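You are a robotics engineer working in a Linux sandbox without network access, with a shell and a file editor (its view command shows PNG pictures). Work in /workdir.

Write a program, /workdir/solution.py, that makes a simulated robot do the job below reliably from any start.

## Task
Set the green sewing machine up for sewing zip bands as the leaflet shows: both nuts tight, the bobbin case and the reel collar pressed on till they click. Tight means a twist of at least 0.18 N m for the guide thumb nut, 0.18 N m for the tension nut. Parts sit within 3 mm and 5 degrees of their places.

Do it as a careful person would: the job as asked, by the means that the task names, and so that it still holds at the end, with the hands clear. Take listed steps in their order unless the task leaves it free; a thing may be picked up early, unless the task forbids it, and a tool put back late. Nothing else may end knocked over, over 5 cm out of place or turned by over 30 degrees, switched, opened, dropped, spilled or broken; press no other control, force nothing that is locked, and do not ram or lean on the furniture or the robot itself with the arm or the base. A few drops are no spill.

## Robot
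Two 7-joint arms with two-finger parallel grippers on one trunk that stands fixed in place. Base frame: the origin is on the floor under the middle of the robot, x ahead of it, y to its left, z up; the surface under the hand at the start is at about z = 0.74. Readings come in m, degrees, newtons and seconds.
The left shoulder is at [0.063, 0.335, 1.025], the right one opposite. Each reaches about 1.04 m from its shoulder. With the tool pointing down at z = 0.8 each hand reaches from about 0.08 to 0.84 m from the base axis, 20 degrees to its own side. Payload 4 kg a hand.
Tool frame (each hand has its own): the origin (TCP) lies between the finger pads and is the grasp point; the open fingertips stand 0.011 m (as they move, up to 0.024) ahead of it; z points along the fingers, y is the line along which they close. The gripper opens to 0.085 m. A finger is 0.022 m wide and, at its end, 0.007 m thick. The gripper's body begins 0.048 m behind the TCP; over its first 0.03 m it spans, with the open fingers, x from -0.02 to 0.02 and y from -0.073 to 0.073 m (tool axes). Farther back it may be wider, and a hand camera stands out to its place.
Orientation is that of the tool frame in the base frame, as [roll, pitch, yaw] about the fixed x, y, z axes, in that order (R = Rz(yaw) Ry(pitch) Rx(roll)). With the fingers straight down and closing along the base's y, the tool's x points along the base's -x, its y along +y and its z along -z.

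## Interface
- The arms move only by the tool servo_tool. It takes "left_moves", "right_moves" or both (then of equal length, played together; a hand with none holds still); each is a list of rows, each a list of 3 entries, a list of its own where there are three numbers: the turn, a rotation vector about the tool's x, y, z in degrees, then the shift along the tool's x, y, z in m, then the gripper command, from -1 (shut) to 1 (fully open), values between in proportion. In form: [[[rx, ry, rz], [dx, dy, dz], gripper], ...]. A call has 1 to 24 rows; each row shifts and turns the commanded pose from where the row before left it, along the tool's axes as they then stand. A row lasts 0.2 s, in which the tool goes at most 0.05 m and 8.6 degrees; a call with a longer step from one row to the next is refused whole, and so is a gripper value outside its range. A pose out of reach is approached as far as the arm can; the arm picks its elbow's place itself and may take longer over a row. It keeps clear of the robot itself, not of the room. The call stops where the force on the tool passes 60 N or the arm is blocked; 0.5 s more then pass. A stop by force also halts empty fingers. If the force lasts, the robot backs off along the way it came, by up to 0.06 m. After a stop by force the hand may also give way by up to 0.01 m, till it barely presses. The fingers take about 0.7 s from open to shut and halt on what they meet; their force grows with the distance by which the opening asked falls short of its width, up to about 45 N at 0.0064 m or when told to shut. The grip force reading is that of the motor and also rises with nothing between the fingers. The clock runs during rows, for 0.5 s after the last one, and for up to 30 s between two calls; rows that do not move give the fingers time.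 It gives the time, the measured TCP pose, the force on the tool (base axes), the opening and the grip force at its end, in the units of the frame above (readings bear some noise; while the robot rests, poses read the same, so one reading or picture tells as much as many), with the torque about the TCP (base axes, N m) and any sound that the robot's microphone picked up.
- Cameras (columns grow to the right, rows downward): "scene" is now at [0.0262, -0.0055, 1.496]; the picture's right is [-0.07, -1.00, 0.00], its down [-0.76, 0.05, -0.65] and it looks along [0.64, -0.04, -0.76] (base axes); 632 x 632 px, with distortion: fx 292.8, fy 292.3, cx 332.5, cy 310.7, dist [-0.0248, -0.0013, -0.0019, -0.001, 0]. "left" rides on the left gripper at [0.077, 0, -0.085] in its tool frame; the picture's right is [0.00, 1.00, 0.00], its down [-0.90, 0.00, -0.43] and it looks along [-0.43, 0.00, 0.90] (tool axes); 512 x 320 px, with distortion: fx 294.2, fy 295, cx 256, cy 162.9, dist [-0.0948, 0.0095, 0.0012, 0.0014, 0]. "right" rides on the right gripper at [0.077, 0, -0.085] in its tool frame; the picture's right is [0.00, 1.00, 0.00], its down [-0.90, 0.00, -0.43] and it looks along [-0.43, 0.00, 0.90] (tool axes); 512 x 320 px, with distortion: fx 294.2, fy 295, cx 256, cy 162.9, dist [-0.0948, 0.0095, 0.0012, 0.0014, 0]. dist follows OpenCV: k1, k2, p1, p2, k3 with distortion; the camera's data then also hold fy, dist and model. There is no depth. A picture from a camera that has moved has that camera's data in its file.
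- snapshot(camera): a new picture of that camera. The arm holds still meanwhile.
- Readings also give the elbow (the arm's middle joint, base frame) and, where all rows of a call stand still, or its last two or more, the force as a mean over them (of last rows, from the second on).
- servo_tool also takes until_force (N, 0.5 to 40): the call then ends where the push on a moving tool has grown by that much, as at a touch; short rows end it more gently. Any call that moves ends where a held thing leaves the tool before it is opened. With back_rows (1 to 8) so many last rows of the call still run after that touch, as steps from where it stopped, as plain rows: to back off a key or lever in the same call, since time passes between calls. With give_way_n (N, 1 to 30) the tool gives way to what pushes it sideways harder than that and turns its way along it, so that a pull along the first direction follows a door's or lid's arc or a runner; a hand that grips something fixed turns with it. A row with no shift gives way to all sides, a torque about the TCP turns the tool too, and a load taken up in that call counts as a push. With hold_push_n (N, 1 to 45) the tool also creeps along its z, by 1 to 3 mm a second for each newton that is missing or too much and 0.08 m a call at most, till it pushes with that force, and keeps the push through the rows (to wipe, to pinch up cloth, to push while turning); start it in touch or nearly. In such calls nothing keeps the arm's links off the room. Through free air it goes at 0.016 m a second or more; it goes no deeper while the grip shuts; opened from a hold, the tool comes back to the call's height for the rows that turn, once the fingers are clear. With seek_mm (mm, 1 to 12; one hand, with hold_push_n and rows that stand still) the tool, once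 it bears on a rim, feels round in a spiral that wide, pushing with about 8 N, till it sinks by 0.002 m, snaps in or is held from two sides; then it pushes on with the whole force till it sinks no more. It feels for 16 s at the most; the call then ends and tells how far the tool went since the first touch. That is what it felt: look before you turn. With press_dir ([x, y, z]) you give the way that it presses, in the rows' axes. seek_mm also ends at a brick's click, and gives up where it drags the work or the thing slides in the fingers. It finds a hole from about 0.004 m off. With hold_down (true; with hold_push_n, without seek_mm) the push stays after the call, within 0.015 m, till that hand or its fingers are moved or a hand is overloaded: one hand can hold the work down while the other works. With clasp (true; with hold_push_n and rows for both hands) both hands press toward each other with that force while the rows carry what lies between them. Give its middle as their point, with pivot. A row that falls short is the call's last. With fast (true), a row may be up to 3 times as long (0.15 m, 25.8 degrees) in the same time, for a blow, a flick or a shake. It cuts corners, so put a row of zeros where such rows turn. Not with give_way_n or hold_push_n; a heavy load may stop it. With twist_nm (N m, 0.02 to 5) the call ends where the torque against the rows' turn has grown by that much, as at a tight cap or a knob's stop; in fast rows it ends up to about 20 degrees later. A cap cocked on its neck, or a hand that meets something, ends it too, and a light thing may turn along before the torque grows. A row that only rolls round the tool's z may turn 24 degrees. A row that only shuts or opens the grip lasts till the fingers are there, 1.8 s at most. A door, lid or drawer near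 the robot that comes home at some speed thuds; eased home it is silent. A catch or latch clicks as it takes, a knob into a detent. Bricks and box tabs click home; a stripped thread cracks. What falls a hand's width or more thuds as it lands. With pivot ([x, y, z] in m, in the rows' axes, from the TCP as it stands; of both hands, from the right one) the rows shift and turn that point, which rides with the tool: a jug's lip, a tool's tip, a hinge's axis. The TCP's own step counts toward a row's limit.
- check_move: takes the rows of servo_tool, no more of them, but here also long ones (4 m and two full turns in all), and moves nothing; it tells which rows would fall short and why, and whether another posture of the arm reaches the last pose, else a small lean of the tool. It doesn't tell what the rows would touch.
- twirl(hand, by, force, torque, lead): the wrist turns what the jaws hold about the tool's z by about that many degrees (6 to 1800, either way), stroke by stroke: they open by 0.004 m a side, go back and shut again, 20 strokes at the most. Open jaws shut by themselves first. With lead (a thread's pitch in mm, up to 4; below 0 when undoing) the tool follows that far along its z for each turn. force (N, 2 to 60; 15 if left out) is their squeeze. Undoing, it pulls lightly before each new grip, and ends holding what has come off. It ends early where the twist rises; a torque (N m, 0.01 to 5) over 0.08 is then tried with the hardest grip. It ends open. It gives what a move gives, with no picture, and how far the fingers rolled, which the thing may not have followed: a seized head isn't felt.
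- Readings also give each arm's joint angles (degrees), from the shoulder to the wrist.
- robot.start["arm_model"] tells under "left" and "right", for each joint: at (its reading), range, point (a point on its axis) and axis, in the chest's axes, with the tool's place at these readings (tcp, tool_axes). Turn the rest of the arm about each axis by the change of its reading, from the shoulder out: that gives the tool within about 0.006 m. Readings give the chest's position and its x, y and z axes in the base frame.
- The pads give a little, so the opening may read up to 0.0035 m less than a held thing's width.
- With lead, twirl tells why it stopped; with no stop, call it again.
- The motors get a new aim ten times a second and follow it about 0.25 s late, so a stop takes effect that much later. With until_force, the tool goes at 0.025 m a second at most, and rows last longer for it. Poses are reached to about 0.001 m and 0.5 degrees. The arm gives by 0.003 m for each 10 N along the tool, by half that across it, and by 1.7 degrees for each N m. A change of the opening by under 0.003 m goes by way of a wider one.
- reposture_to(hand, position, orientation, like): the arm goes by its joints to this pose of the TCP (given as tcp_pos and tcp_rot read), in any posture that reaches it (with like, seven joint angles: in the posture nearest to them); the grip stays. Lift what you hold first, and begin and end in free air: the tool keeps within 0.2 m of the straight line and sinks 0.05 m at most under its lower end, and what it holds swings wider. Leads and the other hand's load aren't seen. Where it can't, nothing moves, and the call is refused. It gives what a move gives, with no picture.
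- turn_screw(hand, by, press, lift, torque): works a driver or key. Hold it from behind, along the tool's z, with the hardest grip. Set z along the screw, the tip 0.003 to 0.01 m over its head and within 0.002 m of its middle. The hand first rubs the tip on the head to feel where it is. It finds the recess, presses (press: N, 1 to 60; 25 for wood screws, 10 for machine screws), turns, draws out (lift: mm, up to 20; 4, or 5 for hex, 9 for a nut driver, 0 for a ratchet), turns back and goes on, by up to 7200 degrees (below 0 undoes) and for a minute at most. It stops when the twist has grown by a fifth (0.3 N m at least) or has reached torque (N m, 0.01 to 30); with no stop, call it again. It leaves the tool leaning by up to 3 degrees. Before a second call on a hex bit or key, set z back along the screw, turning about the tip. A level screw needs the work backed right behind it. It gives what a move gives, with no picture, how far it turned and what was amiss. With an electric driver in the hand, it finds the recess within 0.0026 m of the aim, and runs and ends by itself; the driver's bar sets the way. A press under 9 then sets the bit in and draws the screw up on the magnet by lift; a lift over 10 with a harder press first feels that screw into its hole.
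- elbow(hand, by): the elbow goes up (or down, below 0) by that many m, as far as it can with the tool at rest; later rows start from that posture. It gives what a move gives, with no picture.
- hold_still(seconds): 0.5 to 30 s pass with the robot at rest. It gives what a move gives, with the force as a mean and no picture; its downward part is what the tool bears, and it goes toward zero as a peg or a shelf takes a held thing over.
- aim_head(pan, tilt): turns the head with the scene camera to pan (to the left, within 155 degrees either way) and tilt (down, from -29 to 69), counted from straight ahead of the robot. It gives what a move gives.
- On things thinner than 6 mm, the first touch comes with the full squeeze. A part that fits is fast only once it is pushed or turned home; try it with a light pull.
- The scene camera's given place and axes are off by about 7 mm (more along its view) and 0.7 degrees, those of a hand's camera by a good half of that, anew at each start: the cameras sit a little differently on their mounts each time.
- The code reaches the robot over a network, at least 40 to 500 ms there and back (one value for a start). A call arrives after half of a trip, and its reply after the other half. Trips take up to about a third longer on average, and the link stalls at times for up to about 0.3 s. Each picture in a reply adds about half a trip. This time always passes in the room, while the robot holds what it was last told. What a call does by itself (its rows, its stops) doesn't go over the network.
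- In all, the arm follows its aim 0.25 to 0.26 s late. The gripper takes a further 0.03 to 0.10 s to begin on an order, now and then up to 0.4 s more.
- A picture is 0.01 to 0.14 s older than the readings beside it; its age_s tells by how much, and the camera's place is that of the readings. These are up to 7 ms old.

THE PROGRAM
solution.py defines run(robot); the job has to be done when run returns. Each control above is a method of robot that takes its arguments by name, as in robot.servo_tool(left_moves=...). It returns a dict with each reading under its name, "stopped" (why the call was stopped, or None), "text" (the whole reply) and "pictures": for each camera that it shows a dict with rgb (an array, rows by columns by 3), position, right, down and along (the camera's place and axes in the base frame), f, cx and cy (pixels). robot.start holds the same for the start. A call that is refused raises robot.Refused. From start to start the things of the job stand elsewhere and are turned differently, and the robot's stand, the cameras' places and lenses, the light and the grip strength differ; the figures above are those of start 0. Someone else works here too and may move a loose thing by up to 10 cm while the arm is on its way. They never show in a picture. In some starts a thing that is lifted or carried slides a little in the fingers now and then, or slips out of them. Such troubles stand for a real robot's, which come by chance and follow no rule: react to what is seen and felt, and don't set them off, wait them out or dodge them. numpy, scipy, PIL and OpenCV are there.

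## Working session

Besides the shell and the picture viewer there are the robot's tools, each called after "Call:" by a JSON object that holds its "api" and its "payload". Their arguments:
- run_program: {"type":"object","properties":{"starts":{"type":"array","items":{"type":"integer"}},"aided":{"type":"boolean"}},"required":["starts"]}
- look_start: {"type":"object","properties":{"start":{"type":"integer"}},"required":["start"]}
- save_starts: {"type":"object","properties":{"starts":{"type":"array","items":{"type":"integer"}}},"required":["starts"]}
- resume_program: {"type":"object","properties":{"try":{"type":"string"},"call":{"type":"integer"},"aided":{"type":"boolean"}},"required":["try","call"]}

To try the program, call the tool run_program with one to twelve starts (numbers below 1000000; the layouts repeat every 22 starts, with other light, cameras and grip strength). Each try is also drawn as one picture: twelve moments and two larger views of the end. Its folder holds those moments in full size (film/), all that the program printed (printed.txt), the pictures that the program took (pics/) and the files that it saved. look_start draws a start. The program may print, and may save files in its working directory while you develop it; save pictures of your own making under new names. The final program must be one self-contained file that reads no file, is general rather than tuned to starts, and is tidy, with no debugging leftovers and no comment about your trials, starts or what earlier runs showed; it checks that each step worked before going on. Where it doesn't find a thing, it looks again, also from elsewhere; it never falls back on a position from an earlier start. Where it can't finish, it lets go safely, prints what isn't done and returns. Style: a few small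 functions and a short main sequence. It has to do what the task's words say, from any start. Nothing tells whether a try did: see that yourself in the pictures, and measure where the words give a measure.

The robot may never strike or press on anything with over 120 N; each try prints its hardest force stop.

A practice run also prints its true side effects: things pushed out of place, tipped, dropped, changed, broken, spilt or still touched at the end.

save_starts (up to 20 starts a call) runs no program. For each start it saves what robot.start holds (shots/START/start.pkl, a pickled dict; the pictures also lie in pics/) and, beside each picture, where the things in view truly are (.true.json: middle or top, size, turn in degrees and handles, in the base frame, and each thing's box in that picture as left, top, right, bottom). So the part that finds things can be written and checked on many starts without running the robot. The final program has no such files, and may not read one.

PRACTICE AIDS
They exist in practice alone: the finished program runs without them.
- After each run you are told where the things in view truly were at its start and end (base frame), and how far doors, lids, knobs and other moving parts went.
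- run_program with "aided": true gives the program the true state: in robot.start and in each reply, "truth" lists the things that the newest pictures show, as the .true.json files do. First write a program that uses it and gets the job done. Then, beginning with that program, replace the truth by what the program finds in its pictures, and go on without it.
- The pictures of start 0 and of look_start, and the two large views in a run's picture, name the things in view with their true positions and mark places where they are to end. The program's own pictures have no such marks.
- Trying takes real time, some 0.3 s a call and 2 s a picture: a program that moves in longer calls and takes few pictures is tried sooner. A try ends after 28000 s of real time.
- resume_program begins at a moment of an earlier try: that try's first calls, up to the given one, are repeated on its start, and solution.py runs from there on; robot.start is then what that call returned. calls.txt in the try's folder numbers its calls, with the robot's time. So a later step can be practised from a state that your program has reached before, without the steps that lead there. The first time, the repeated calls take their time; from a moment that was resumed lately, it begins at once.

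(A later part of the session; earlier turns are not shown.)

```bash
cd /workdir && cat src/d_arm.py src/e_bench.py dev/hooks.py dev/collect.py dev/build.py
```

```text
# ---------------------------------------------------------------- where an arm can be

DOWN = np.diag([-1.0, 1.0, -1.0])
UPPER_ARM, FOREARM, HAND = 421.0, 314.0, 309.5
WIDE = 85.0


def stack(positions, rotations):
    frames = np.tile(np.eye(4), (len(rotations), 1, 1))
    frames[:, :3, :3], frames[:, :3, 3] = rotations, positions
    return frames


def downward(yaws, leans):
    """Tool orientations for each pair: at yaw 0 the camera is on the robot's side, and a lean above 0 raises it."""
    return turn(np.outer(yaws, UP)) @ DOWN @ turn(np.outer(leans, [0, 1, 0]))


def frames_of(settings):
    """Tool poses from rows of x, y, z, yaw, and the fingers' lean toward x and y."""
    swing = turn(np.c_[settings[:, 5], -settings[:, 4], np.zeros(len(settings))])
    return stack(settings[:, :3], swing @ turn(np.outer(settings[:, 3], UP)) @ DOWN)


def nearest(spheres, solids):
    """The gap between each sphere (x, y, z, radius in the last axis) and the table or the nearest solid."""
    points, radii = spheres[..., :3], spheres[..., 3]
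    gaps = np.minimum(points[..., 2] - TABLE - radii, 40.0)
    for solid in solids:
        reach = np.abs(solid.frame[:3, :3]) @ solid.half + 25
        near = (np.abs(points - solid.frame[:3, 3]) < reach + radii[..., None]).all(-1)
        if near.any():
            gaps[near] = np.minimum(gaps[near], solid.distance(points[near]) - radii[near])
    return gaps


def carried(frames, spheres):
    points = spheres[:, :3] @ frames[:, :3, :3].transpose(0, 2, 1) + frames[:, None, :3, 3]
    return np.concatenate([points, np.broadcast_to(spheres[:, 3:], points.shape[:2] + (1,))], axis=-1)


class Reach:
    """An arm's geometry, with its elbow up."""

    def __init__(self, shoulder):
        self.shoulder = shoulder

    def joints(self, frames):
        """Elbow, wrist, the camera's turn away from the elbow, and the room left to the nearest joint limit."""
        x, z = frames[:, :3, 0], frames[:, :3, 2]
        wrist = frames[:, :3, 3] - HAND * z
        span = length(wrist - self.shoulder)
        out = (wrist - self.shoulder) / span[:, None]
        along = (UPPER_ARM ** 2 - FOREARM ** 2 + span ** 2) / (2 * span)
        rise = UP - out * out[:, 2:]
        rise *= (np.sqrt(np.maximum(UPPER_ARM ** 2 - along ** 2, 0)) / length(rise))[:, None]
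        elbow = self.shoulder + out * along[:, None] + rise
        back = (elbow - wrist) / length(elbow - wrist)[:, None]
        bend = np.degrees(np.arccos(np.clip(-(back * z).sum(1), -1, 1)))
        roll = np.degrees(np.arctan2((np.cross(x, back) * z).sum(1), (back * x).sum(1))) % 360
        ease = np.min([722 - span, span - 285, bend - 18, 108 - bend, roll - 22, 338 - roll], axis=0)
        return elbow, wrist, roll, ease

    def room(self, frames, opening, solids, load=None):
        """For each tool pose, the gap to the surroundings and the room to the joint limits.
        The pads may come 3 mm closer than the rest; load holds spheres that ride with the tool."""
        elbow, wrist, _, ease = self.joints(frames)
        spheres = carried(frames, np.vstack([hand_spheres(opening)] + ([] if load is None else [load])))
        low_elbow = elbow - UP * 0.3 * np.maximum(elbow[:, 2:] - wrist[:, 2:], 0)
        forearm = [np.c_[wrist + (low_elbow - wrist) * share, np.full(len(frames), 50)] for share in (0.15, 0.3, 0.5, 0.7)]
        gaps = nearest(np.concatenate([spheres, np.stack(forearm, axis=1)], axis=1), solids)
        gaps[:, :FINGER_SPHERES] += 3
        return gaps.min(1), ease

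    def setting(self, frame):
        """The row for frames_of, with the yaw counted so that going from row to row avoids the wrist's stop."""
        z = frame[:3, 2]
        lean = z[:2] / max(length(z[:2]), 1e-9) * np.degrees(np.arctan2(length(z[:2]), -z[2]))
        x = turn([lean[1], -lean[0], 0]).T @ frame[:3, 0]
        _, wrist, roll, _ = self.joints(frame[None])
        about = np.degrees(np.arctan2(*(wrist[0] - self.shoulder)[1::-1])) + roll[0]
        return np.r_[frame[:3, 3], about + (np.degrees(np.arctan2(-x[1], -x[0])) - about + 180) % 360 - 180, lean]

    def waypoints(self, start, goal):
        """Settings that a route may go through: over either end, drawn in or not, and between them."""
        rows = []
        for end, other in ((start, goal), (goal, start)):
            out = (end[:2] - self.shoulder[:2]) / length(end[:2] - self.shoulder[:2])
            for lift, pull in itertools.product((0, 30, 70, 120, 190, 260, 330), (0, 50, 120)):
                place = end[:3] + np.r_[-out * pull, lift]
                rows += [np.r_[place, end[3:]], np.r_[place, other[3], end[4:]], np.r_[place, end[3], out * 15]]
        middle = (start + goal) / 2
        for x, y, z in itertools.product((400, middle[0], 760), (start[1], middle[1], goal[1]), (870, 960, 1060)):
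            rows.append(np.r_[x, y, z, middle[3], np.interp(x, (400, 760), (0, 25)), 0])
        return np.array(rows)

    def route(self, start, goal, opening, solids, load=None):
        """The settings of a short free way between two tool poses, or None."""
        start, goal = self.setting(start), self.setting(goal)
        nodes = np.vstack([start, goal, self.waypoints(start, goal)])
        gaps, ease = self.room(frames_of(nodes), opening, solids, load)
        keep = (np.arange(len(nodes)) < 2) | ((gaps > MARGIN) & (ease > 0))
        nodes, gaps, ease = nodes[keep], np.minimum(gaps[keep] - 1, MARGIN), np.minimum(ease[keep] - 3, 0)

        def free(a, b):
            share = np.linspace(0, 1, int(3 + 4 * rows_between(nodes[a], nodes[b])))
            way = share * 45 * rows_between(nodes[a], nodes[b])
            found = self.room(frames_of(nodes[a] + np.outer(share, nodes[b] - nodes[a])), opening, solids, load)
            needed = np.minimum(np.minimum(gaps[a] + 0.1 * way, gaps[b] + 0.1 * way[::-1]), MARGIN)
            return np.all(found[0] > needed) and np.all(found[1] > min(ease[a], ease[b]))

        change = nodes[:, None] - nodes
        cost = rows_between(0, change) + length(change[..., :3]) / 90 + 4
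        known = set()
        for _ in range(1500):
            distance, before = dijkstra(cost, indices=0, return_predecessors=True)
            if np.isinf(distance[1]):
                return None
            path = [1]
            while path[0] != 0:
                path.insert(0, before[path[0]])
            for leg in sorted(zip(path, path[1:]), key=lambda pair: min(pair)):
                if leg not in known and not free(*leg):
                    cost[leg] = np.inf
                    break
                known.add(leg)
            else:
                return nodes[path]
        return None


MARGIN = 16.0


def rows_between(a, b):
    """How many rows of 45 mm and 8 degrees it takes from one setting to another."""
    change = b - a
    return np.maximum(length(change[..., :3]) / 45, (abs(change[..., 3]) + length(change[..., 4:])) / 8)


# ---------------------------------------------------------------- moving an arm

class Lost(Trouble):
    """The part has left the fingers."""


class Arm(Reach):
    """One arm: its readings, the pose that it was last sent to (aim), and its moves."""

    def __init__(self, robot, side):
        self.robot, self.side, self.sign = robot, side, 1 if side == "left" else -1
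        start = robot.start
        super().__init__(1000 * np.array(start["chest position"]) + [60, 335 * self.sign, 0])
        self.take(start)
        self.aim, self.asked, self.moves, self.sounds = self.tool, WIDE, 1, []
        picture = start["pictures"][side]
        left, _, right = np.linalg.svd(np.array([picture["right"], picture["down"], picture["along"]]).T)
        self.camera = Camera(inverse(self.tool) @ pose(1000 * np.array(picture["position"]), left @ right))
        self.home = stack([330, 520 * self.sign, 1100], downward([180], [0]))[0]

    def take(self, reply):
        def reading(name):
            return np.array(reply.get(f"{self.side}_mean {name}", reply[f"{self.side}_{name}"]))
        self.tool = pose(1000 * reading("tcp_pos"), Rotation.from_euler("xyz", reading("tcp_rot"), True).as_matrix())
        self.force, self.torque = reading("force"), reading("ft_torque")
        self.opening, self.elbow = 1000 * reading("opening"), 1000 * reading("elbow")
        return reply

    def play(self, frames, **options):
        """Sends the tool through these poses; gives why it stopped early, if it did."""
        for first in range(0, len(frames), 24):
            rows = []
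            for frame in frames[first:first + 24]:
                step = inverse(self.aim) @ frame
                spin, shift = turn_vector(step[:3, :3]).round(1), step[:3, 3].round(1)
                rows.append([spin.tolist(), (shift / 1000).round(4).tolist(), self.asked / 42.5 - 1])
                self.aim = self.aim @ pose(shift, spin)
            reply = self.take(self.robot.servo_tool(**{f"{self.side}_moves": rows}, **options))
            self.sounds.append(str(reply.get("heard")))
            stopped = reply["stopped"] or next((key for key in reply if "out of reach" in key), None)
            if stopped:
                self.aim = self.tool
                if "left the tool" in stopped:
                    raise Lost("it slipped out of the fingers")
                return stopped
        return None

    def glide(self, goal, speed=1.0):
        """Goes straight to a pose or setting through free air, gently at both ends."""
        start = self.setting(self.aim)
        goal = self.setting(goal) if goal.ndim == 2 else goal
        steps = np.r_[0.4, np.ones(int(rows_between(start, goal) / speed)), 0.7, 0.4, 0.15, 0.05, 0]
        stopped = self.play(frames_of(start + np.outer(np.cumsum(steps) / steps.sum(), goal - start)))
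        if stopped:
            raise Trouble(f"the {self.side} arm was stopped: {stopped}")
        error = inverse(self.aim) @ self.tool
        if length(self.force) < 3:
            self.moves = self.moves + 1 if length(error[:3, 3]) < 4 else 1
            gain = max(1 / self.moves, 0.25)
            self.aim = self.aim @ pose(gain * error[:3, 3], gain * turn_vector(error[:3, :3]))

    def feel(self, goal, force):
        """Goes straight toward a pose till the push has grown by force; tells whether it touched."""
        way = goal[:3, 3] - self.aim[:3, 3]
        count = int(length(way) / 4) + 1
        frames = [pose(-way * share) @ goal for share in np.linspace(1, 0, count + 1)[1:]]
        return self.play(frames, until_force=force) is not None

    def set_opening(self, width):
        width = float(np.clip(width, 0, WIDE))
        if abs(width - self.asked) > 0.5:
            self.asked = width
            self.play([self.aim] * 2)

    def follow(self, route):
        for setting in route[1:]:
            self.glide(setting)
        if length(self.elbow - self.joints(self.tool[None])[0][0]) > 60:
            self.take(self.robot.elbow(hand=self.side, by=0.2))
            self.aim = self.tool

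    def unfold(self):
        """Goes to its home pose in a posture with the elbow up."""
        angles = Rotation.from_matrix(self.home[:3, :3]).as_euler("xyz", degrees=True)
        self.take(self.robot.reposture_to(hand=self.side, position=(self.home[:3, 3] / 1000).tolist(),
                                          orientation=angles.tolist(), like=[-34, 0, 0, 97, 0, 83, 34]))
        self.aim, self.moves = self.tool, 1

    def shoot(self):
        self.take(self.robot.hold_still(seconds=0.5))
        picture = self.robot.snapshot(camera=self.side)["pictures"][self.side]
        return Shot(picture, self.camera, self.tool, self.opening)


# ---------------------------------------------------------------- the bench

# For the left hand: where its camera stands, and the tool's yaw and lean. The right hand's are mirrored.
SURVEY = [((420, 440, 1140), 180, 15), ((600, 440, 1150), 180, 25), ((770, 420, 1150), 180, 28),
          ((770, 110, 1150), 180, 25), ((600, 130, 1150), 180, 25), ((560, 230, 1140), 270, 0),
          ((420, 120, 1140), 180, 15), ((560, -60, 1150), 90, 0)]


def backdrop(shots, machine):
    """Solids for the leaflets and the wall, which rise behind the machine and lean away from it."""
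    xs, ys = np.arange(700, 1100, 5.0), np.arange(-560, 760, 5.0)
    grid = np.stack(np.meshgrid(xs, ys, [TABLE]), -1)[:, :, 0]
    seen = np.array([shot.sees(grid, [solid.moved(machine) for solid in BODY]) for shot in shots])
    wood = np.array([read(shot.colours["wood"], shot.project(grid)) > 0.5 for shot in shots]) & seen
    covered = ((wood.sum(0) <= 0.25 * seen.sum(0)) & (seen.any(0) | (xs > 850))).astype(np.uint8)
    covered = cv2.morphologyEx(covered, cv2.MORPH_CLOSE, np.ones((3, 3), np.uint8))
    covered = cv2.morphologyEx(covered, cv2.MORPH_OPEN, np.ones((23, 23), np.uint8))
    solids = [box((1010, 1100), (-900, 900), (TABLE, 1600))]
    for first in range(0, len(ys), 12):
        rows, columns = np.nonzero(covered[first:first + 12])
        if len(columns) and xs[columns.min()] < 930:
            foot = pose([xs[columns.min()] - 4, 0, TABLE], [0, 36, 0])
            solids.append(box((0, 120), (ys[first + rows.min()] - 8, ys[first + rows.max()] + 8), (0, 335)).moved(foot))
    return solids


class Bench:
    """Both arms and all that is known of the work on the table."""

    def __init__(self, robot):
        self.arms = [Arm(robot, "left"), Arm(robot, "right")]
        self.parts = make_parts()
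        self.machine, self.body, self.fixed, self.busy = None, [], [], None

    def solids(self, *without):
        """Everything that a hand has to keep clear of, but for the given parts."""
        loose = [part for part in self.parts if part.pose is not None and part not in without]
        return self.fixed + [solid for part in loose for solid in part.at(part.pose)]

    def travel(self, arm, goal, held=None, grasp=None):
        """Takes the arm to a pose by a free route, once the other arm is out of the way."""
        if self.busy not in (None, arm):
            self.park()
        self.busy = arm
        load = None if held is None else carried(grasp[None], held.spheres)[0]
        route = arm.route(arm.aim, goal, arm.opening, self.solids(held), load)
        if route is None:
            raise Trouble(f"the {arm.side} arm has no free way")
        arm.follow(route)

    def park(self):
        if self.busy:
            self.travel(self.busy, self.busy.home)
            self.busy = None

    def survey(self):
        """Looks over the whole table from high above with both hands' cameras."""
        shots = []
        for arm in self.arms:
            for eye, yaw, lean in SURVEY:
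                axes = downward([yaw * arm.sign], [lean])[0]
                self.travel(arm, pose(np.multiply(eye, [1, arm.sign, 1]) - axes @ arm.camera.mount[:3, 3], axes))
                arm.set_opening(WIDE)
                shots.append(arm.shoot())
            learn_wood(shots[-len(SURVEY):])
        return shots

    def find_machine(self, shots):
        self.machine = fit_machine(shots, rough_machine(shots))
        self.body = [solid.moved(self.machine) for solid in BODY]
        self.fixed = self.body + [solid.moved(self.machine) for solid in CONTROLS + POSTS + SEATS]
        self.fixed += backdrop(shots, self.machine)

    def viewpoint(self, arm, point, slant, distance=180, avoid=()):
        """A free pose from which the hand's camera sees a point, about slant degrees from straight above
        and not from where the shots in avoid were taken; with its cost."""
        yaws, leans, ranges = corners(range(0, 360, 15), (-15, -5, 7, 20, 33, 48), distance + np.array([0, 50, 110])).T
        axes = downward(yaws, leans)
        sight = axes @ arm.camera.mount[:3, :3] @ [0, -0.1, 0.995]
        eyes = point - sight * ranges[:, None]
        frames = stack(eyes - axes @ arm.camera.mount[:3, 3], axes)
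        solids = self.solids()
        gaps, ease = arm.room(frames, WIDE, solids)
        rays = point + UP * 8 + (eyes - point)[:, None] * np.linspace(0.2, 1, 17)[:, None]
        blocked = nearest(np.concatenate([rays, np.zeros(rays.shape[:2] + (1,))], axis=-1), self.body).min(1) < 14
        roll = arm.joints(frames)[2] - arm.joints(arm.aim[None])[2]
        cost = abs(abs(19.5 - leans) - slant) / 6 + (ranges - distance) / 25 + abs(roll) / 60 + 8 * blocked
        for shot in avoid:
            cost += 6 * ramp(length(sight - (point - shot.eye) / length(point - shot.eye)), 0.5, 0.1)
        cost[(gaps < MARGIN + 4) | (ease < 4)] = np.inf
        return frames[cost.argmin()], cost.min()

    def look_at(self, arm, point, slant, **options):
        """Takes a close picture of a point, with this arm unless the other gets a much better view."""
        views = [(self.viewpoint(other, point, slant, **options), other) for other in self.arms]
        (frame, cost), arm = min(views, key=lambda view: view[0][1] + 5 * (view[1] is not arm))
        if np.isinf(cost):
            raise Trouble("no camera gets a view of it")
        self.travel(arm, frame)
        arm.set_opening(WIDE)
        return arm.shoot()
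import pickle, time, traceback
DEBUG={}
np.set_printoptions(suppress=True,precision=1,linewidth=200)
class Log:
    f=None; n=0; truth={}; clock=0
def log(*a):
    if Log.f is None: Log.f=open('log.txt','w')
    print('[%4.0f]'%Log.clock,*a,file=Log.f,flush=True)
_take=Arm.take
def take(self,reply):
    Log.clock=reply.get('clock',Log.clock); self.reply=reply; return _take(self,reply)
Arm.take=take
def shoot(self):
    self.take(self.robot.hold_still(seconds=0.5))
    r=self.robot.snapshot(camera=self.side); p=r['pictures'][self.side]
    s=Shot(p,self.camera,self.tool,self.opening); s.truth=r.get('truth'); s.n=Log.n; Log.n+=1
    pickle.dump(dict({k:v for k,v in p.items() if k!='rgb'},png=cv2.imencode('.png',p['rgb'])[1],side=self.side,tool=self.tool,open=self.opening,truth=s.truth,mount=self.camera.mount,wood=self.camera.wood,clock=Log.clock),open('s%03d.pkl'%s.n,'wb'))
    return s
Arm.shoot=shoot
def run(robot):
    b=Bench(robot)
    for a in b.arms: a.unfold(); log(a.side,a.reply[a.side+'_joint angles'],list(a.reply))
    S=b.survey(); b.find_machine(S); log(b.machine[:3,3],DEBUG)
    T=[]
    for s in S:
        for t in s.truth:
            if not any(t['name']==u['name'] and np.allclose(t['centre'],u['centre'],atol=.01) for u in T): T.append(t)
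    for p in b.parts:
        t=next((t for t in T if t['name']==p.name),None)
        if t: T.remove(t); p.pose=pose([*np.multiply(t['centre'][:2],1e3),t['foot_top_z'][0]*1e3],[0,0,t['yaw']]); p.c=np.multiply(t['centre'],1e3)
        else: log('no truth',p.name)
    idx=[]
    for p in sorted([p for p in b.parts if p.pose is not None],key=lambda p:p.c[1]):
        a=b.arms[int(p.c[1]<0)]
        try:
            s1=b.look_at(a,p.c,0,distance=180+60*(p.extent[1][0]>25)); s2=b.look_at(b.busy,p.c,33,avoid=[s1],distance=180+60*(p.extent[1][0]>25)); idx.append((p.name,p.c,s1.n,s2.n))
            a=b.busy; e,w,roll,ease=a.joints(a.tool[None]); log(p.name,a.side,a.setting(a.tool),'err',a.tool[:3,3]-a.aim[:3,3],'roll',roll,'q',a.reply[a.side+'_joint angles'],'elbow',a.elbow-e[0])
        except Trouble as e: log(p.name,'TROUBLE',e)
    pickle.dump(dict(idx=idx,machine=b.machine,cams={a.side:(a.camera.mount,a.camera.wood) for a in b.arms}),open('index.pkl','wb'))
    b.park()
import glob,sys
s=''.join(open(f).read() for f in sorted(glob.glob('/workdir/src/[a-y]_*.py')))
for f in sys.argv[1:]: s+='\n\n'+open(f).read()
open('/workdir/solution.py','w').write(s)
```

```bash
cd /workdir && cat dev/lib.py dev/data.py dev/t_find.py dev/t_plan.py dev/t_dims.py; python dev/build.py dev/hooks.py dev/collect.py; python -c "import solution"; wc solution.py
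```

```text
import glob,sys,pickle,time
sys.path.insert(0,'/workdir')
from dev.data import *
DEBUG={}
for f in sorted(glob.glob('/workdir/src/[a-y]_*.py')): exec(compile(open(f).read(),f,'exec'))
NOM=pose([76.7,0,-84.3],np.array([[0,1,0],[-np.cos(np.radians(25.46)),0,-np.sin(np.radians(25.46))],[-np.sin(np.radians(25.46)),0,np.cos(np.radians(25.46))]]).T)
TT=pickle.load(open('/workdir/dev/truth.pkl','rb'))
def load(n,cal=True):
    cams={s:Camera(NOM.copy()) for s in('left','right')}
    m=None
    if cal:
        c=pickle.load(open('/workdir/dev/cal.pkl','rb'))[n]; m=c[0]; cams['left'].mount,cams['right'].mount=c[1:]
    S=[Shot(s,cams[s['side']],pose(s['tcp'],s['rot']),s['open']) for s in survey(n)]; learn_wood(S[:6]); learn_wood(S[6:])
    return S,m
def old_shots():
    c=pickle.load(open('/workdir/dev/cal.pkl','rb'))[0]; S0,_=load(0); cams={'left':S0[0].camera,'right':S0[-1].camera}; out=[]
    for f in sorted(glob.glob('/workdir/runs/0[012]*_start0/shot_*.pkl')):
        s=pickle.load(open(f,'rb'))
        if not s.get('truth') or 'rot' not in s or np.ndim(s['rot'])!=2: continue
        sh=Shot(s,cams[s['side']],pose(np.array(s['tcp'])*1e3,s['rot']),s['open']*1e3); T=s['truth']
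        sh.truth=T.get('things',[]) if isinstance(T,dict) else T; sh.file=f[14:]; sh.open=s['open']*1e3; out.append(sh)
    return out,c[0]
def crop(s,c,r,size=150):
    p=s.project(c); R=r*294/length(s.eye-c)*1.15
    g=np.stack(np.meshgrid(*[np.linspace(-R,R,size)]*2),-1)+p
    return read(s.rgb,g,cv2.INTER_CUBIC).clip(0,255).astype('u1'),(lambda q:(q-p+R)*(size-1)/(2*R))
NAMES=['bobbin case','large bobbin','bay cover plate','zip guide','guide thumb nut','tension disc','tension spring','tension nut','cone dish','small thread cone','zip reel','reel collar']
import pickle,glob,json,numpy as np,cv2
np.set_printoptions(suppress=True,precision=1,linewidth=170)
def survey(n):
    f=sorted(glob.glob(f'runs/02[567]_start{n}/survey.pkl'))[0]; return pickle.load(open(f,'rb'))
def truth(n):
    T=[]
    src=[s['truth'] or [] for s in survey(n)]+[json.load(open(f)) for f in glob.glob(f'shots/{n}/pics/*.true.json')]
    for L in src:
        if isinstance(L,dict): L=L.get('things',[])
        for t in L:
            if not any(t['name']==u['name'] and np.allclose(t['centre'],u['centre'],atol=.01) for u in T): T.append(t)
    return T
def grid(ims,cols,out='v/a.png'):
    h=max(i.shape[0] for i in ims);w=max(i.shape[1] for i in ims)
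    ims=[cv2.copyMakeBorder(np.ascontiguousarray(i),0,h-i.shape[0],0,w-i.shape[1],0) for i in ims]
    while len(ims)%cols: ims.append(ims[0]*0)
    cv2.imwrite(out,np.vstack([np.hstack(ims[i:i+cols]) for i in range(0,len(ims),cols)])[...,::-1])
from lib import *
def tpose(t,part):
    return np.array(t['centre'])*1e3
def find(part,S,m,K=4):
    sol=[s.moved(m) for s in BODY]
    F=guesses(part,S,m)
    if not len(F): return []
    mid=F[:,:3,:3]@np.mean(part.extent,0)+F[:,:3,3]
    ok=(abs(mid[:,1])<640)&(mid[:,0]>240)&(mid[:,0]<980)
    for p in POSTS: ok&=length(mid[:,:2]-p.moved(m).frame[:2,3])>7
    F,mid=F[ok],mid[ok]
    sc=colour_match(part,F,S,sol); out=[]
    alive=np.ones(len(F),bool)
    for k in range(K):
        if not alive.any(): break
        i=np.argmax(np.where(alive,sc,-9)); alive&=length(mid-mid[i])>part.spot[2]+8
        V=[s for s in S if s.sees(mid[i][None],sol)[0]]
        f,sup=fit_part(part,F[i],V,sol,[10,10,6,10,10,15])
        out.append((sc[i],colour_match(part,f[None],S,sol)[0],sup,f,len(V)))
    return out
if __name__=='__main__':
  R={}
  for n in map(int,sys.argv[1:]) if sys.argv[1:] else range(22):
    S,m=load(n); t0=time.time(); P=make_parts(); del P[6]
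    for part in P:
        T=[t for t in TT[n] if t['name']==part.name]; C=np.array([t['centre'] for t in T])*1e3
        for sc,c,sup,f,nv in find(part,S,m):
            mid=apply(f,np.mean(part.extent,0)); i=length(mid-C).argmin()
            R.setdefault(part.name,[]).append((n,length(mid-C[i])<15,sc,c,sup,mid-C[i],tilt(f),T[i]['tilt'],nv,mid))
    print(n,'%.1f'%(time.time()-t0),end='; ',flush=True)
  pickle.dump(R,open('/workdir/dev/R.pkl','wb')); print()
  for k,v in R.items():
    t=[r for r in v if r[1]]; f=[r for r in v if not r[1]]; f2=lambda a:np.round(a,2).tolist()
    print(k,len(t),'missing',sorted({r[0] for r in v}-{r[0] for r in t}),'err med',np.median([r[5] for r in t],0),'max',np.abs([r[5] for r in t]).max(0))
    print('   true ',[(r[0],*f2(r[3:5])) for r in sorted(t,key=lambda r:r[3]*r[4])[:4]])
    print('   false',[(r[0],*f2(r[3:5]),r[9].round().tolist()) for r in sorted(f,key=lambda r:-r[3]*r[4])[:3]])
    print('   tilt',[(r[0],round(r[6]),r[7]) for r in t if abs(r[6]-r[7])>5])
from lib import *
class Fake:
    def __init__(s,n): s.start=pickle.load(open(f'/workdir/shots/{n}/start.pkl','rb'))
def bench(n):
    b=Bench(Fake(n)); S,m=load(n)
    for a in b.arms: a.aim=a.tool=a.home
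    b.arms[0].camera,b.arms[1].camera=S[0].camera,S[-1].camera
    b.machine=m; b.body=[s.moved(m) for s in BODY]; b.fixed=b.body+[s.moved(m) for s in CONTROLS+POSTS+SEATS]+backdrop(S,m)
    T=list(TT[n])
    for p in b.parts:
        t=next((t for t in T if t['name']==p.name),None); T.remove(t)
        p.c=np.multiply(t['centre'],1e3); p.pose=pose(p.c,turn([0,0,t['yaw']])@turn([t['tilt'],0,0]))@pose(-np.mean(p.extent,0))
    return b
if __name__=='__main__':
  def follow(a,route): a.aim=a.tool=frames_of(route[-1:])[0]; L.append(len(route)-1)
  Arm.follow=follow; Arm.set_opening=lambda a,w:None
  class Sh: pass
  def shoot(a): s=Sh(); s.eye=(a.tool@a.camera.mount)[:3,3]; return s
  Arm.shoot=shoot; learn_wood_=learn_wood
  for n in map(int,sys.argv[1:]):
    b=bench(n); L=[]; t=time.time()
    print(n,[(t['centre'][0]*1e3-96,t['centre'][1]*1e3-210,t['centre'][1]*1e3+210) for t in TT[n] if t['name']=='leaflet'],[(apply(s.frame,-s.half*[1,1,1])[:2].round().tolist()) for s in b.fixed[27:]])
    for a in b.arms:
        print([round(a.joints(pose(np.multiply(eye,[1,a.sign,1])-downward([yaw*a.sign],[lean])[0]@a.camera.mount[:3,3],downward([yaw*a.sign],[lean])[0])[None])[3][0]) for eye,yaw,lean in SURVEY],a.joints(a.home[None]))
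    for p in sorted(b.parts,key=lambda p:p.c[1]):
        try: s1=b.look_at(b.arms[int(p.c[1]<0)],p.c,0); s2=b.look_at(b.busy,p.c,33,avoid=[s1])
        except Trouble as e: print(p.name,e); continue
        print('   ',p.name,b.busy.side,[(round(length(s.eye-p.c)),round(np.degrees(np.arccos((s.eye-p.c)[2]/length(s.eye-p.c))))) for s in(s1,s2)],L); L.clear()
    print(time.time()-t)
from lib import *
S,m=old_shots(); ims=[]
P={p.name:p for p in make_parts()}
def overlay(s,part,f,r,size=250):
    c=apply(f,np.mean(part.extent,0)); im,to=crop(s,c,r,size); im=(255*(im/255)**.6).astype('u1')
    pts,_=part.edges(apply(inverse(f),s.eye))
    for q in to(s.project(apply(f,pts))): cv2.circle(im,tuple(q.round().astype(int).tolist()),1,(0,255,0),-1)
    return im
if __name__=='__main__':
  for k in sys.argv[1:]:
    k=NAMES[int(k)]; V=[]
    for s in S:
        for t in s.truth:
            if t['name']==k and t['tilt']<3:
                c=np.array(t['centre'])*1e3
                if s.sees(c[None],[b.moved(m) for b in BODY[5:]])[0] and length(s.eye-c)<330: V.append((length(s.eye-c),s,c,t))
    V.sort(key=lambda v:v[0]); K=[]
    for v in V:
        if all(length(v[1].eye-u[1].eye)>40 for u in K): K.append(v)
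    row=[]
    for d,s,c,t in K[:6]:
        f=pose([c[0],c[1],t['foot_top_z'][0]*1e3],[0,0,t['yaw']]); f,sup=fit_part(P[k],f,[s],[],[.5,.5,.3,.01,.01,.5],(2,2))
        row.append(overlay(s,P[k],f,max(t['size'])*500+4)); cv2.putText(row[-1],'%.2f'%sup,(2,14),0,.5,(255,255,0))
    ims+=row+[np.zeros((250,250,3),'u1')]*(6-len(row))
  grid(ims,6)
  987  6015 49100 solution.py
```

Call:
{"api": "run_program", "payload": {"starts": [0,4], "aided": true}}

```text
start 0: the program ran to its end; ended at 270 s after 141 calls; force stops 0; side effects: none; picture: runs/028_start0/film.png
truly, at the start (base frame, m): large bobbin middle [0.466, 0.312, 0.761], turned -93.0 degrees; bay cover plate middle [0.629, 0.423, 0.747], turned -84.0 degrees; zip guide middle [0.826, -0.108, 0.747], turned -148.0 degrees; tension disc middle [0.512, -0.429, 0.759], turned -104.0 degrees; tension disc middle [0.496, -0.495, 0.759], turned -104.0 degrees; tension spring middle [0.524, 0.368, 0.749], turned 91.0 degrees; cone dish middle [0.647, -0.468, 0.761], turned -104.0 degrees; small thread cone middle [0.791, -0.473, 0.791], turned 84.0 degrees; zip reel middle [0.73, 0.063, 0.755], turned -177.0 degrees; bobbin case middle [0.472, 0.14, 0.746], turned -14.0 degrees; guide thumb nut middle [0.527, -0.29, 0.758], turned 103.0 degrees; tension nut middle [0.453, 0.086, 0.748], turned 75.0 degrees; reel collar middle [0.546, 0.22, 0.754], turned -20.0 degrees
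truly, at the end (base frame, m): large bobbin middle [0.466, 0.312, 0.761], turned -93.0 degrees; bay cover plate middle [0.629, 0.423, 0.747], turned -84.0 degrees; zip guide middle [0.826, -0.108, 0.747], turned -148.0 degrees; tension disc middle [0.512, -0.429, 0.759], turned -104.0 degrees; tension disc middle [0.496, -0.495, 0.759], turned -104.0 degrees; tension spring middle [0.524, 0.368, 0.749], turned 91.0 degrees; cone dish middle [0.647, -0.468, 0.761], turned -104.0 degrees; small thread cone middle [0.791, -0.473, 0.791], turned 84.0 degrees; zip reel middle [0.73, 0.063, 0.755], turned -177.0 degrees; bobbin case middle [0.472, 0.14, 0.746], turned -14.0 degrees; guide thumb nut middle [0.527, -0.29, 0.758], turned 103.0 degrees; tension nut middle [0.453, 0.086, 0.748], turned 75.0 degrees; reel collar middle [0.546, 0.22, 0.754], turned -20.0 degrees; scrap tray middle [0.567, 0.57, 0.752], turned -90.0 degrees; parts block middle [0.572, -0.48, 0.748], turned -104.0 degrees; brass thumb nut middle [0.587, 0.775, 0.86], turned -90.0 degrees

start 4: the program ran to its end; ended at 274 s after 135 calls; force stops 0; side effects: none; picture: runs/028_start4/film.png
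truly, at the start (base frame, m): large bobbin middle [0.577, 0.365, 0.761], turned -90.0 degrees; bay cover plate middle [0.474, 0.27, 0.747], turned -41.0 degrees; zip guide middle [0.411, -0.321, 0.747], turned 132.0 degrees; tension disc middle [0.577, -0.357, 0.759], turned -90.0 degrees; tension disc middle [0.577, -0.425, 0.759], turned -90.0 degrees; tension spring middle [0.675, 0.21, 0.759], turned 167.0 degrees; cone dish middle [0.717, -0.362, 0.761], turned -90.0 degrees; small thread cone middle [0.905, -0.316, 0.791], turned -55.0 degrees; zip reel middle [0.78, 0.075, 0.755], turned 18.0 degrees; bobbin case middle [0.709, 0.43, 0.746], turned -88.0 degrees; guide thumb nut middle [0.469, -0.072, 0.748], turned 146.0 degrees; tension nut middle [0.748, 0.339, 0.756], turned 92.0 degrees; reel collar middle [0.788, 0.243, 0.746], turned -29.0 degrees; parts block middle [0.647, 0.332, 0.748], turned -90.0 degrees
truly, at the end (base frame, m): large bobbin middle [0.577, 0.365, 0.761], turned -90.0 degrees; bay cover plate middle [0.474, 0.27, 0.747], turned -41.0 degrees; zip guide middle [0.411, -0.321, 0.747], turned 132.0 degrees; tension disc middle [0.577, -0.357, 0.759], turned -90.0 degrees; tension disc middle [0.577, -0.425, 0.759], turned -90.0 degrees; tension spring middle [0.675, 0.21, 0.759], turned 167.0 degrees; cone dish middle [0.717, -0.362, 0.761], turned -90.0 degrees; small thread cone middle [0.905, -0.316, 0.791], turned -55.0 degrees; zip reel middle [0.78, 0.075, 0.755], turned 18.0 degrees; bobbin case middle [0.709, 0.43, 0.746], turned -88.0 degrees; guide thumb nut middle [0.469, -0.072, 0.748], turned 146.0 degrees; tension nut middle [0.748, 0.339, 0.756], turned 92.0 degrees; reel collar middle [0.788, 0.243, 0.746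], turned -29.0 degrees
```

```bash
cd /workdir; cat runs/028_start0/log.txt runs/028_start4/log.txt; cat runs/028_start0/printed.txt; ls runs/028_start0 | head -80; head -30 runs/028_start0/calls.txt | cut -c1-200
```

```text
[   6] left [-24.2, 2.1, 12.0, 94.4, -0.7, 83.5, 36.4] ['stopped', 'text', 'clock', 'left_tcp_pos', 'left_tcp_rot', 'left_force', 'left_ft_torque', 'left_opening', 'left_gripper_force', 'left_joint angles', 'left_elbow', 'right_tcp_pos', 'right_tcp_rot', 'right_force', 'right_ft_torque', 'right_opening', 'right_gripper_force', 'right_joint angles', 'right_elbow', 'chest position', 'chest axes', 'head pan, tilt', 'truth', 'pictures']
[  12] right [-41.5, 2.7, -6.5, 93.8, 0.4, 83.6, 34.8] ['stopped', 'text', 'clock', 'left_tcp_pos', 'left_tcp_rot', 'left_force', 'left_ft_torque', 'left_opening', 'left_gripper_force', 'left_joint angles', 'left_elbow', 'right_tcp_pos', 'right_tcp_rot', 'right_force', 'right_ft_torque', 'right_opening', 'right_gripper_force', 'right_joint angles', 'right_elbow', 'chest position', 'chest axes', 'head pan, tilt', 'truth', 'pictures']
[  89] [587.  -79.9 740. ] {'moved': array([-0.1,  1. , -0. , -0. , -0. ,  0. ,  0.8, -5. ,  9.5, -0.2,  0.2,  0.2, -3.5,  2.2,  1.1, -0.4,  0.2,  0.2]), 'misfit': np.float64(0.1582707446148101), 'n': np.int64(1322)}
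[ 106] tension disc right [ 499.6 -486.7  844.8  270.1    0.4  -14.9] err [ 0.9 -0.7  0.2] roll [262.7] q [-11.5, 33.5, -1.8, 103.9, 23.7, 42.0, 82.4] elbow [-1.3 -7.2 -1. ]
[ 117] small thread cone right [ 771.9 -433.7  926.1  299.7    7.6  -12.9] err [0.5 0.2 0.4] roll [300.5] q [-5.0, 58.7, -7.1, 35.1, 19.1, 78.8, 118.9] elbow [  0.1 -15.6  -4.2]
[ 127] cone dish right [ 627.  -428.8  895.9  299.8    7.4  -13.1] err [-0.1  0.1  0.2] roll [293.2] q [-7.9, 38.4, -7.8, 82.8, 22.1, 53.1, 109.5] elbow [ -4.7 -24.4   0.5]
[ 139] tension disc right [ 506.3 -420.6  845.5  314.8   10.8  -10.4] err [-0.7  0.1  0.8] roll [301.] q [-10.5, 28.8, -7.0, 114.2, 28.0, 28.3, 115.7] elbow [ -2.7 -21.    0.1]
[ 151] guide thumb nut right [ 548.2 -359.4  805.1  284.8  -12.3   46.6] err [0.  0.1 0. ] roll [325.1] q [-31.2, 62.9, -13.0, 70.3, -25.6, 80.5, 138.7] elbow [-19.1 -37.7  -4.5]
[ 166] zip guide right [ 802.7 -205.7  847.4  254.9   12.2   46.3] err [ 0.2 -0.3  0.2] roll [281.] q [-11.0, 71.0, -9.5, 39.8, -41.8, 69.1, 98.7] elbow [ -3.2 -21.1  -4.8]
[ 189] zip reel left [686.5  62.8 900.    0.1  14.9   0. ] err [ 0.3  0.  -0.5] roll [30.] q [18.7, 49.3, -16.3, 61.4, 22.7, 58.8, 141.9] elbow [20.7 39.  -3.5]
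[ 207] tension nut left [443.4  87.1 843.5 -14.9  14.4  -3.9] err [-0.2 -0.9 -0.7] roll [33.9] q [29.9, 28.0, -7.8, 116.5, 23.0, 23.4, 138.4] elbow [15.  22.1  1. ]
[ 220] bobbin case left [463.1 139.1 842.5   0.2  14.7  -0.2] err [ 0.5 -0.6 -0. ] roll [47.3] q [27.4, 27.6, -3.6, 117.1, 22.4, 24.2, 129.8] elbow [ 2.5 11.8 -0.3]
[ 231] reel collar left [537.3 218.3 851.6  15.1  14.3   3.9] err [0.4 0.7 0.9] roll [47.5] q [16.6, 30.7, -2.1, 107.9, 18.4, 30.3, 131.6] elbow [ 6.   8.2 -0.4]
[ 242] large bobbin left [458.  307.4 857.1  30.1  13.    7.4] err [ 0.2  0.3 -0.3] roll [62.6] q [12.5, 21.8, 2.6, 123.8, 21.1, 24.3, 121.2] elbow [ 0.8 -1.9  0.8]
[ 254] tension spring left [517.4 362.  846.   45.1  10.9  10.6] err [0.  0.7 0.4] roll [68.6] q [8.0, 29.2, 6.4, 112.7, 16.6, 28.9, 118.3] elbow [  1.2 -13.4  -0.3]
[ 265] bay cover plate left [606.6 385.  892.3  59.9   7.5  12.9] err [-0.5  0.1 -0.2] roll [72.4] q [6.0, 35.7, 7.3, 88.3, 11.5, 49.3, 112.8] elbow [ -1.5 -16.    0.1]
[   7] left [-28.0, 2.3, 7.8, 94.3, -0.4, 83.5, 36.0] ['stopped', 'text', 'clock', 'left_tcp_pos', 'left_tcp_rot', 'left_force', 'left_ft_torque', 'left_opening', 'left_gripper_force', 'left_joint angles', 'left_elbow', 'right_tcp_pos', 'right_tcp_rot', 'right_force', 'right_ft_torque', 'right_opening', 'right_gripper_force', 'right_joint angles', 'right_elbow', 'chest position', 'chest axes', 'head pan, tilt', 'truth', 'pictures']
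[  14] right [-29.8, 2.3, 5.8, 94.2, -0.1, 83.6, 35.5] ['stopped', 'text', 'clock', 'left_tcp_pos', 'left_tcp_rot', 'left_force', 'left_ft_torque', 'left_opening', 'left_gripper_force', 'left_joint angles', 'left_elbow', 'right_tcp_pos', 'right_tcp_rot', 'right_force', 'right_ft_torque', 'right_opening', 'right_gripper_force', 'right_joint angles', 'right_elbow', 'chest position', 'chest axes', 'head pan, tilt', 'truth', 'pictures']
[  96] [637.  -29.7 740. ] {'moved': array([-2.3, -1. , -0. , -0. , -0. ,  0.1, -0.8,  0.5,  0.1, -0.4, -0. , -0.1,  3. ,  1.1,  3.9, -0.3, -0.1,  0.1]), 'misfit': np.float64(0.17500467571591916), 'n': np.int64(1418)}
[ 112] tension disc right [ 575.5 -414.7  846.8  269.8    0.3  -14.8] err [ 0.4 -0.3  0.1] roll [257.9] q [0.0, 40.2, 1.2, 89.4, 18.1, 51.3, 79.4] elbow [-0.1  2.1  0.6]
[ 123] cone dish right [ 727.2 -318.5  897.4  255.    -4.1  -14.3] err [ 0.4 -0.5 -0.3] roll [247.7] q [7.8, 64.6, 3.0, 26.9, 11.1, 94.2, 68.8] elbow [0.  0.4 0.5]
[ 134] tension disc right [ 575.7 -345.9  846.   269.9   -0.1  -15. ] err [ 0.6  0.2 -0.6] roll [251.1] q [8.2, 40.9, 2.0, 88.0, 16.8, 54.1, 73.0] elbow [-1.5  2.4 -0.9]
[ 147] zip guide right [ 376.4 -290.4  883.7  315.2   10.6  -10.4] err [-0.8  0.  -0.2] roll [272.9] q [5.0, 13.3, -17.5, 130.8, 32.2, 34.6, 87.0] elbow [  8.4 -28.4  -0.2]
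[ 164] small thread cone right [ 834.8 -243.7  893.6  135.1   33.8  -33.9] err [-0.2  0.  -0.4] roll [87.] q [25.2, 61.9, 8.6, 51.0, 45.2, 55.5, -90.0] elbow [-5.2 14.3  1.6]
[ 182] guide thumb nut right [471.1 -82.2 834.3  90.1  -0.   14.9] err [ 0.   0.  -0.1] roll [85.2] q [14.5, 35.3, -11.1, 104.3, -12.6, 35.6, -103.3] elbow [ 14.  -31.6  -2.7]
[ 200] zip reel left [753.8 171.1 851.9 104.8  12.1 -46.1] err [ 0.   0.  -0.4] roll [70.9] q [-11.4, 62.7, -13.6, 59.4, -42.3, 58.1, 104.1] elbow [-1.  39.6 -4. ]
[ 210] tension spring left [670.2 205.2 844.4  45.1  10.7  10.5] err [0.8 0.4 0.1] roll [73.] q [22.8, 48.0, 9.4, 73.4, 7.7, 51.9, 113.6] elbow [ -6.6 -22.7   0.4]
[ 222] reel collar left [783.9 236.8 832.   60.3   7.6  12.7] err [0.1 0.3 0.5] roll [76.6] q [16.3, 68.4, 13.8, 30.7, 1.2, 76.5, 107.8] elbow [ -2.1 -15.5   3.2]
[ 234] bay cover plate left [437.5 249.6 881.2  30.2  13.1   7.5] err [ 0.3  0.4 -0.1] roll [71.2] q [26.9, 18.2, 7.1, 122.8, 18.6, 30.7, 114.2] elbow [-2.9 -9.9  0.3]
[ 246] tension nut left [743.8 331.8 841.4  60.1   7.6  13.2] err [ 0.1 -0.3  0.1] roll [72.9] q [11.2, 57.3, 13.2, 54.2, 2.9, 62.6, 114.2] elbow [ -2.9 -27.5  -4.8]
[ 257] large bobbin left [571.  360.  845.9  45.2  10.6  10.4] err [-0.1  0.3 -0.3] roll [63.9] q [9.6, 34.4, 9.7, 102.1, 9.4, 33.9, 125.5] elbow [  1.2 -24.7   0.1]
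[ 268] bobbin case left [704.4 423.6 831.3  60.1   7.4  13.1] err [-0.3  0.2  0. ] roll [67.] q [4.0, 52.1, 13.3, 67.8, 2.5, 52.6, 122.0] elbow [ -1.4 -32.7  -1.5]
calls.txt
film
film.png
index.pkl
log.txt
pics
printed.txt
s000.pkl
s001.pkl
s002.pkl
s003.pkl
s004.pkl
s005.pkl
s006.pkl
s007.pkl
s008.pkl
s009.pkl
s010.pkl
s011.pkl
s012.pkl
s013.pkl
s014.pkl
s015.pkl
s016.pkl
s017.pkl
s018.pkl
s019.pkl
s020.pkl
s021.pkl
s022.pkl
s023.pkl
s024.pkl
s025.pkl
s026.pkl
s027.pkl
s028.pkl
s029.pkl
s030.pkl
s031.pkl
s032.pkl
s033.pkl
s034.pkl
s035.pkl
s036.pkl
s037.pkl
s038.pkl
s039.pkl
s040.pkl
s041.pkl
solution.py
1 6.3 s reposture_to
2 12.4 s reposture_to
3 14.7 s servo_tool
4 15.8 s hold_still
5 15.9 s snapshot
6 18.6 s servo_tool
7 19.7 s hold_still
8 19.8 s snapshot
9 22.3 s servo_tool
10 23.4 s hold_still
11 23.4 s snapshot
12 26.6 s servo_tool
13 27.6 s hold_still
14 27.8 s snapshot
15 30.2 s servo_tool
16 31.3 s hold_still
17 31.4 s snapshot
18 36.1 s servo_tool
19 37.2 s hold_still
20 37.3 s snapshot
21 41.8 s servo_tool
22 42.9 s hold_still
23 43.0 s snapshot
24 47.5 s servo_tool
25 48.6 s hold_still
26 48.7 s snapshot
27 53.1 s servo_tool
28 55.3 s servo_tool
29 56.4 s hold_still
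30 56.5 s snapshot
```

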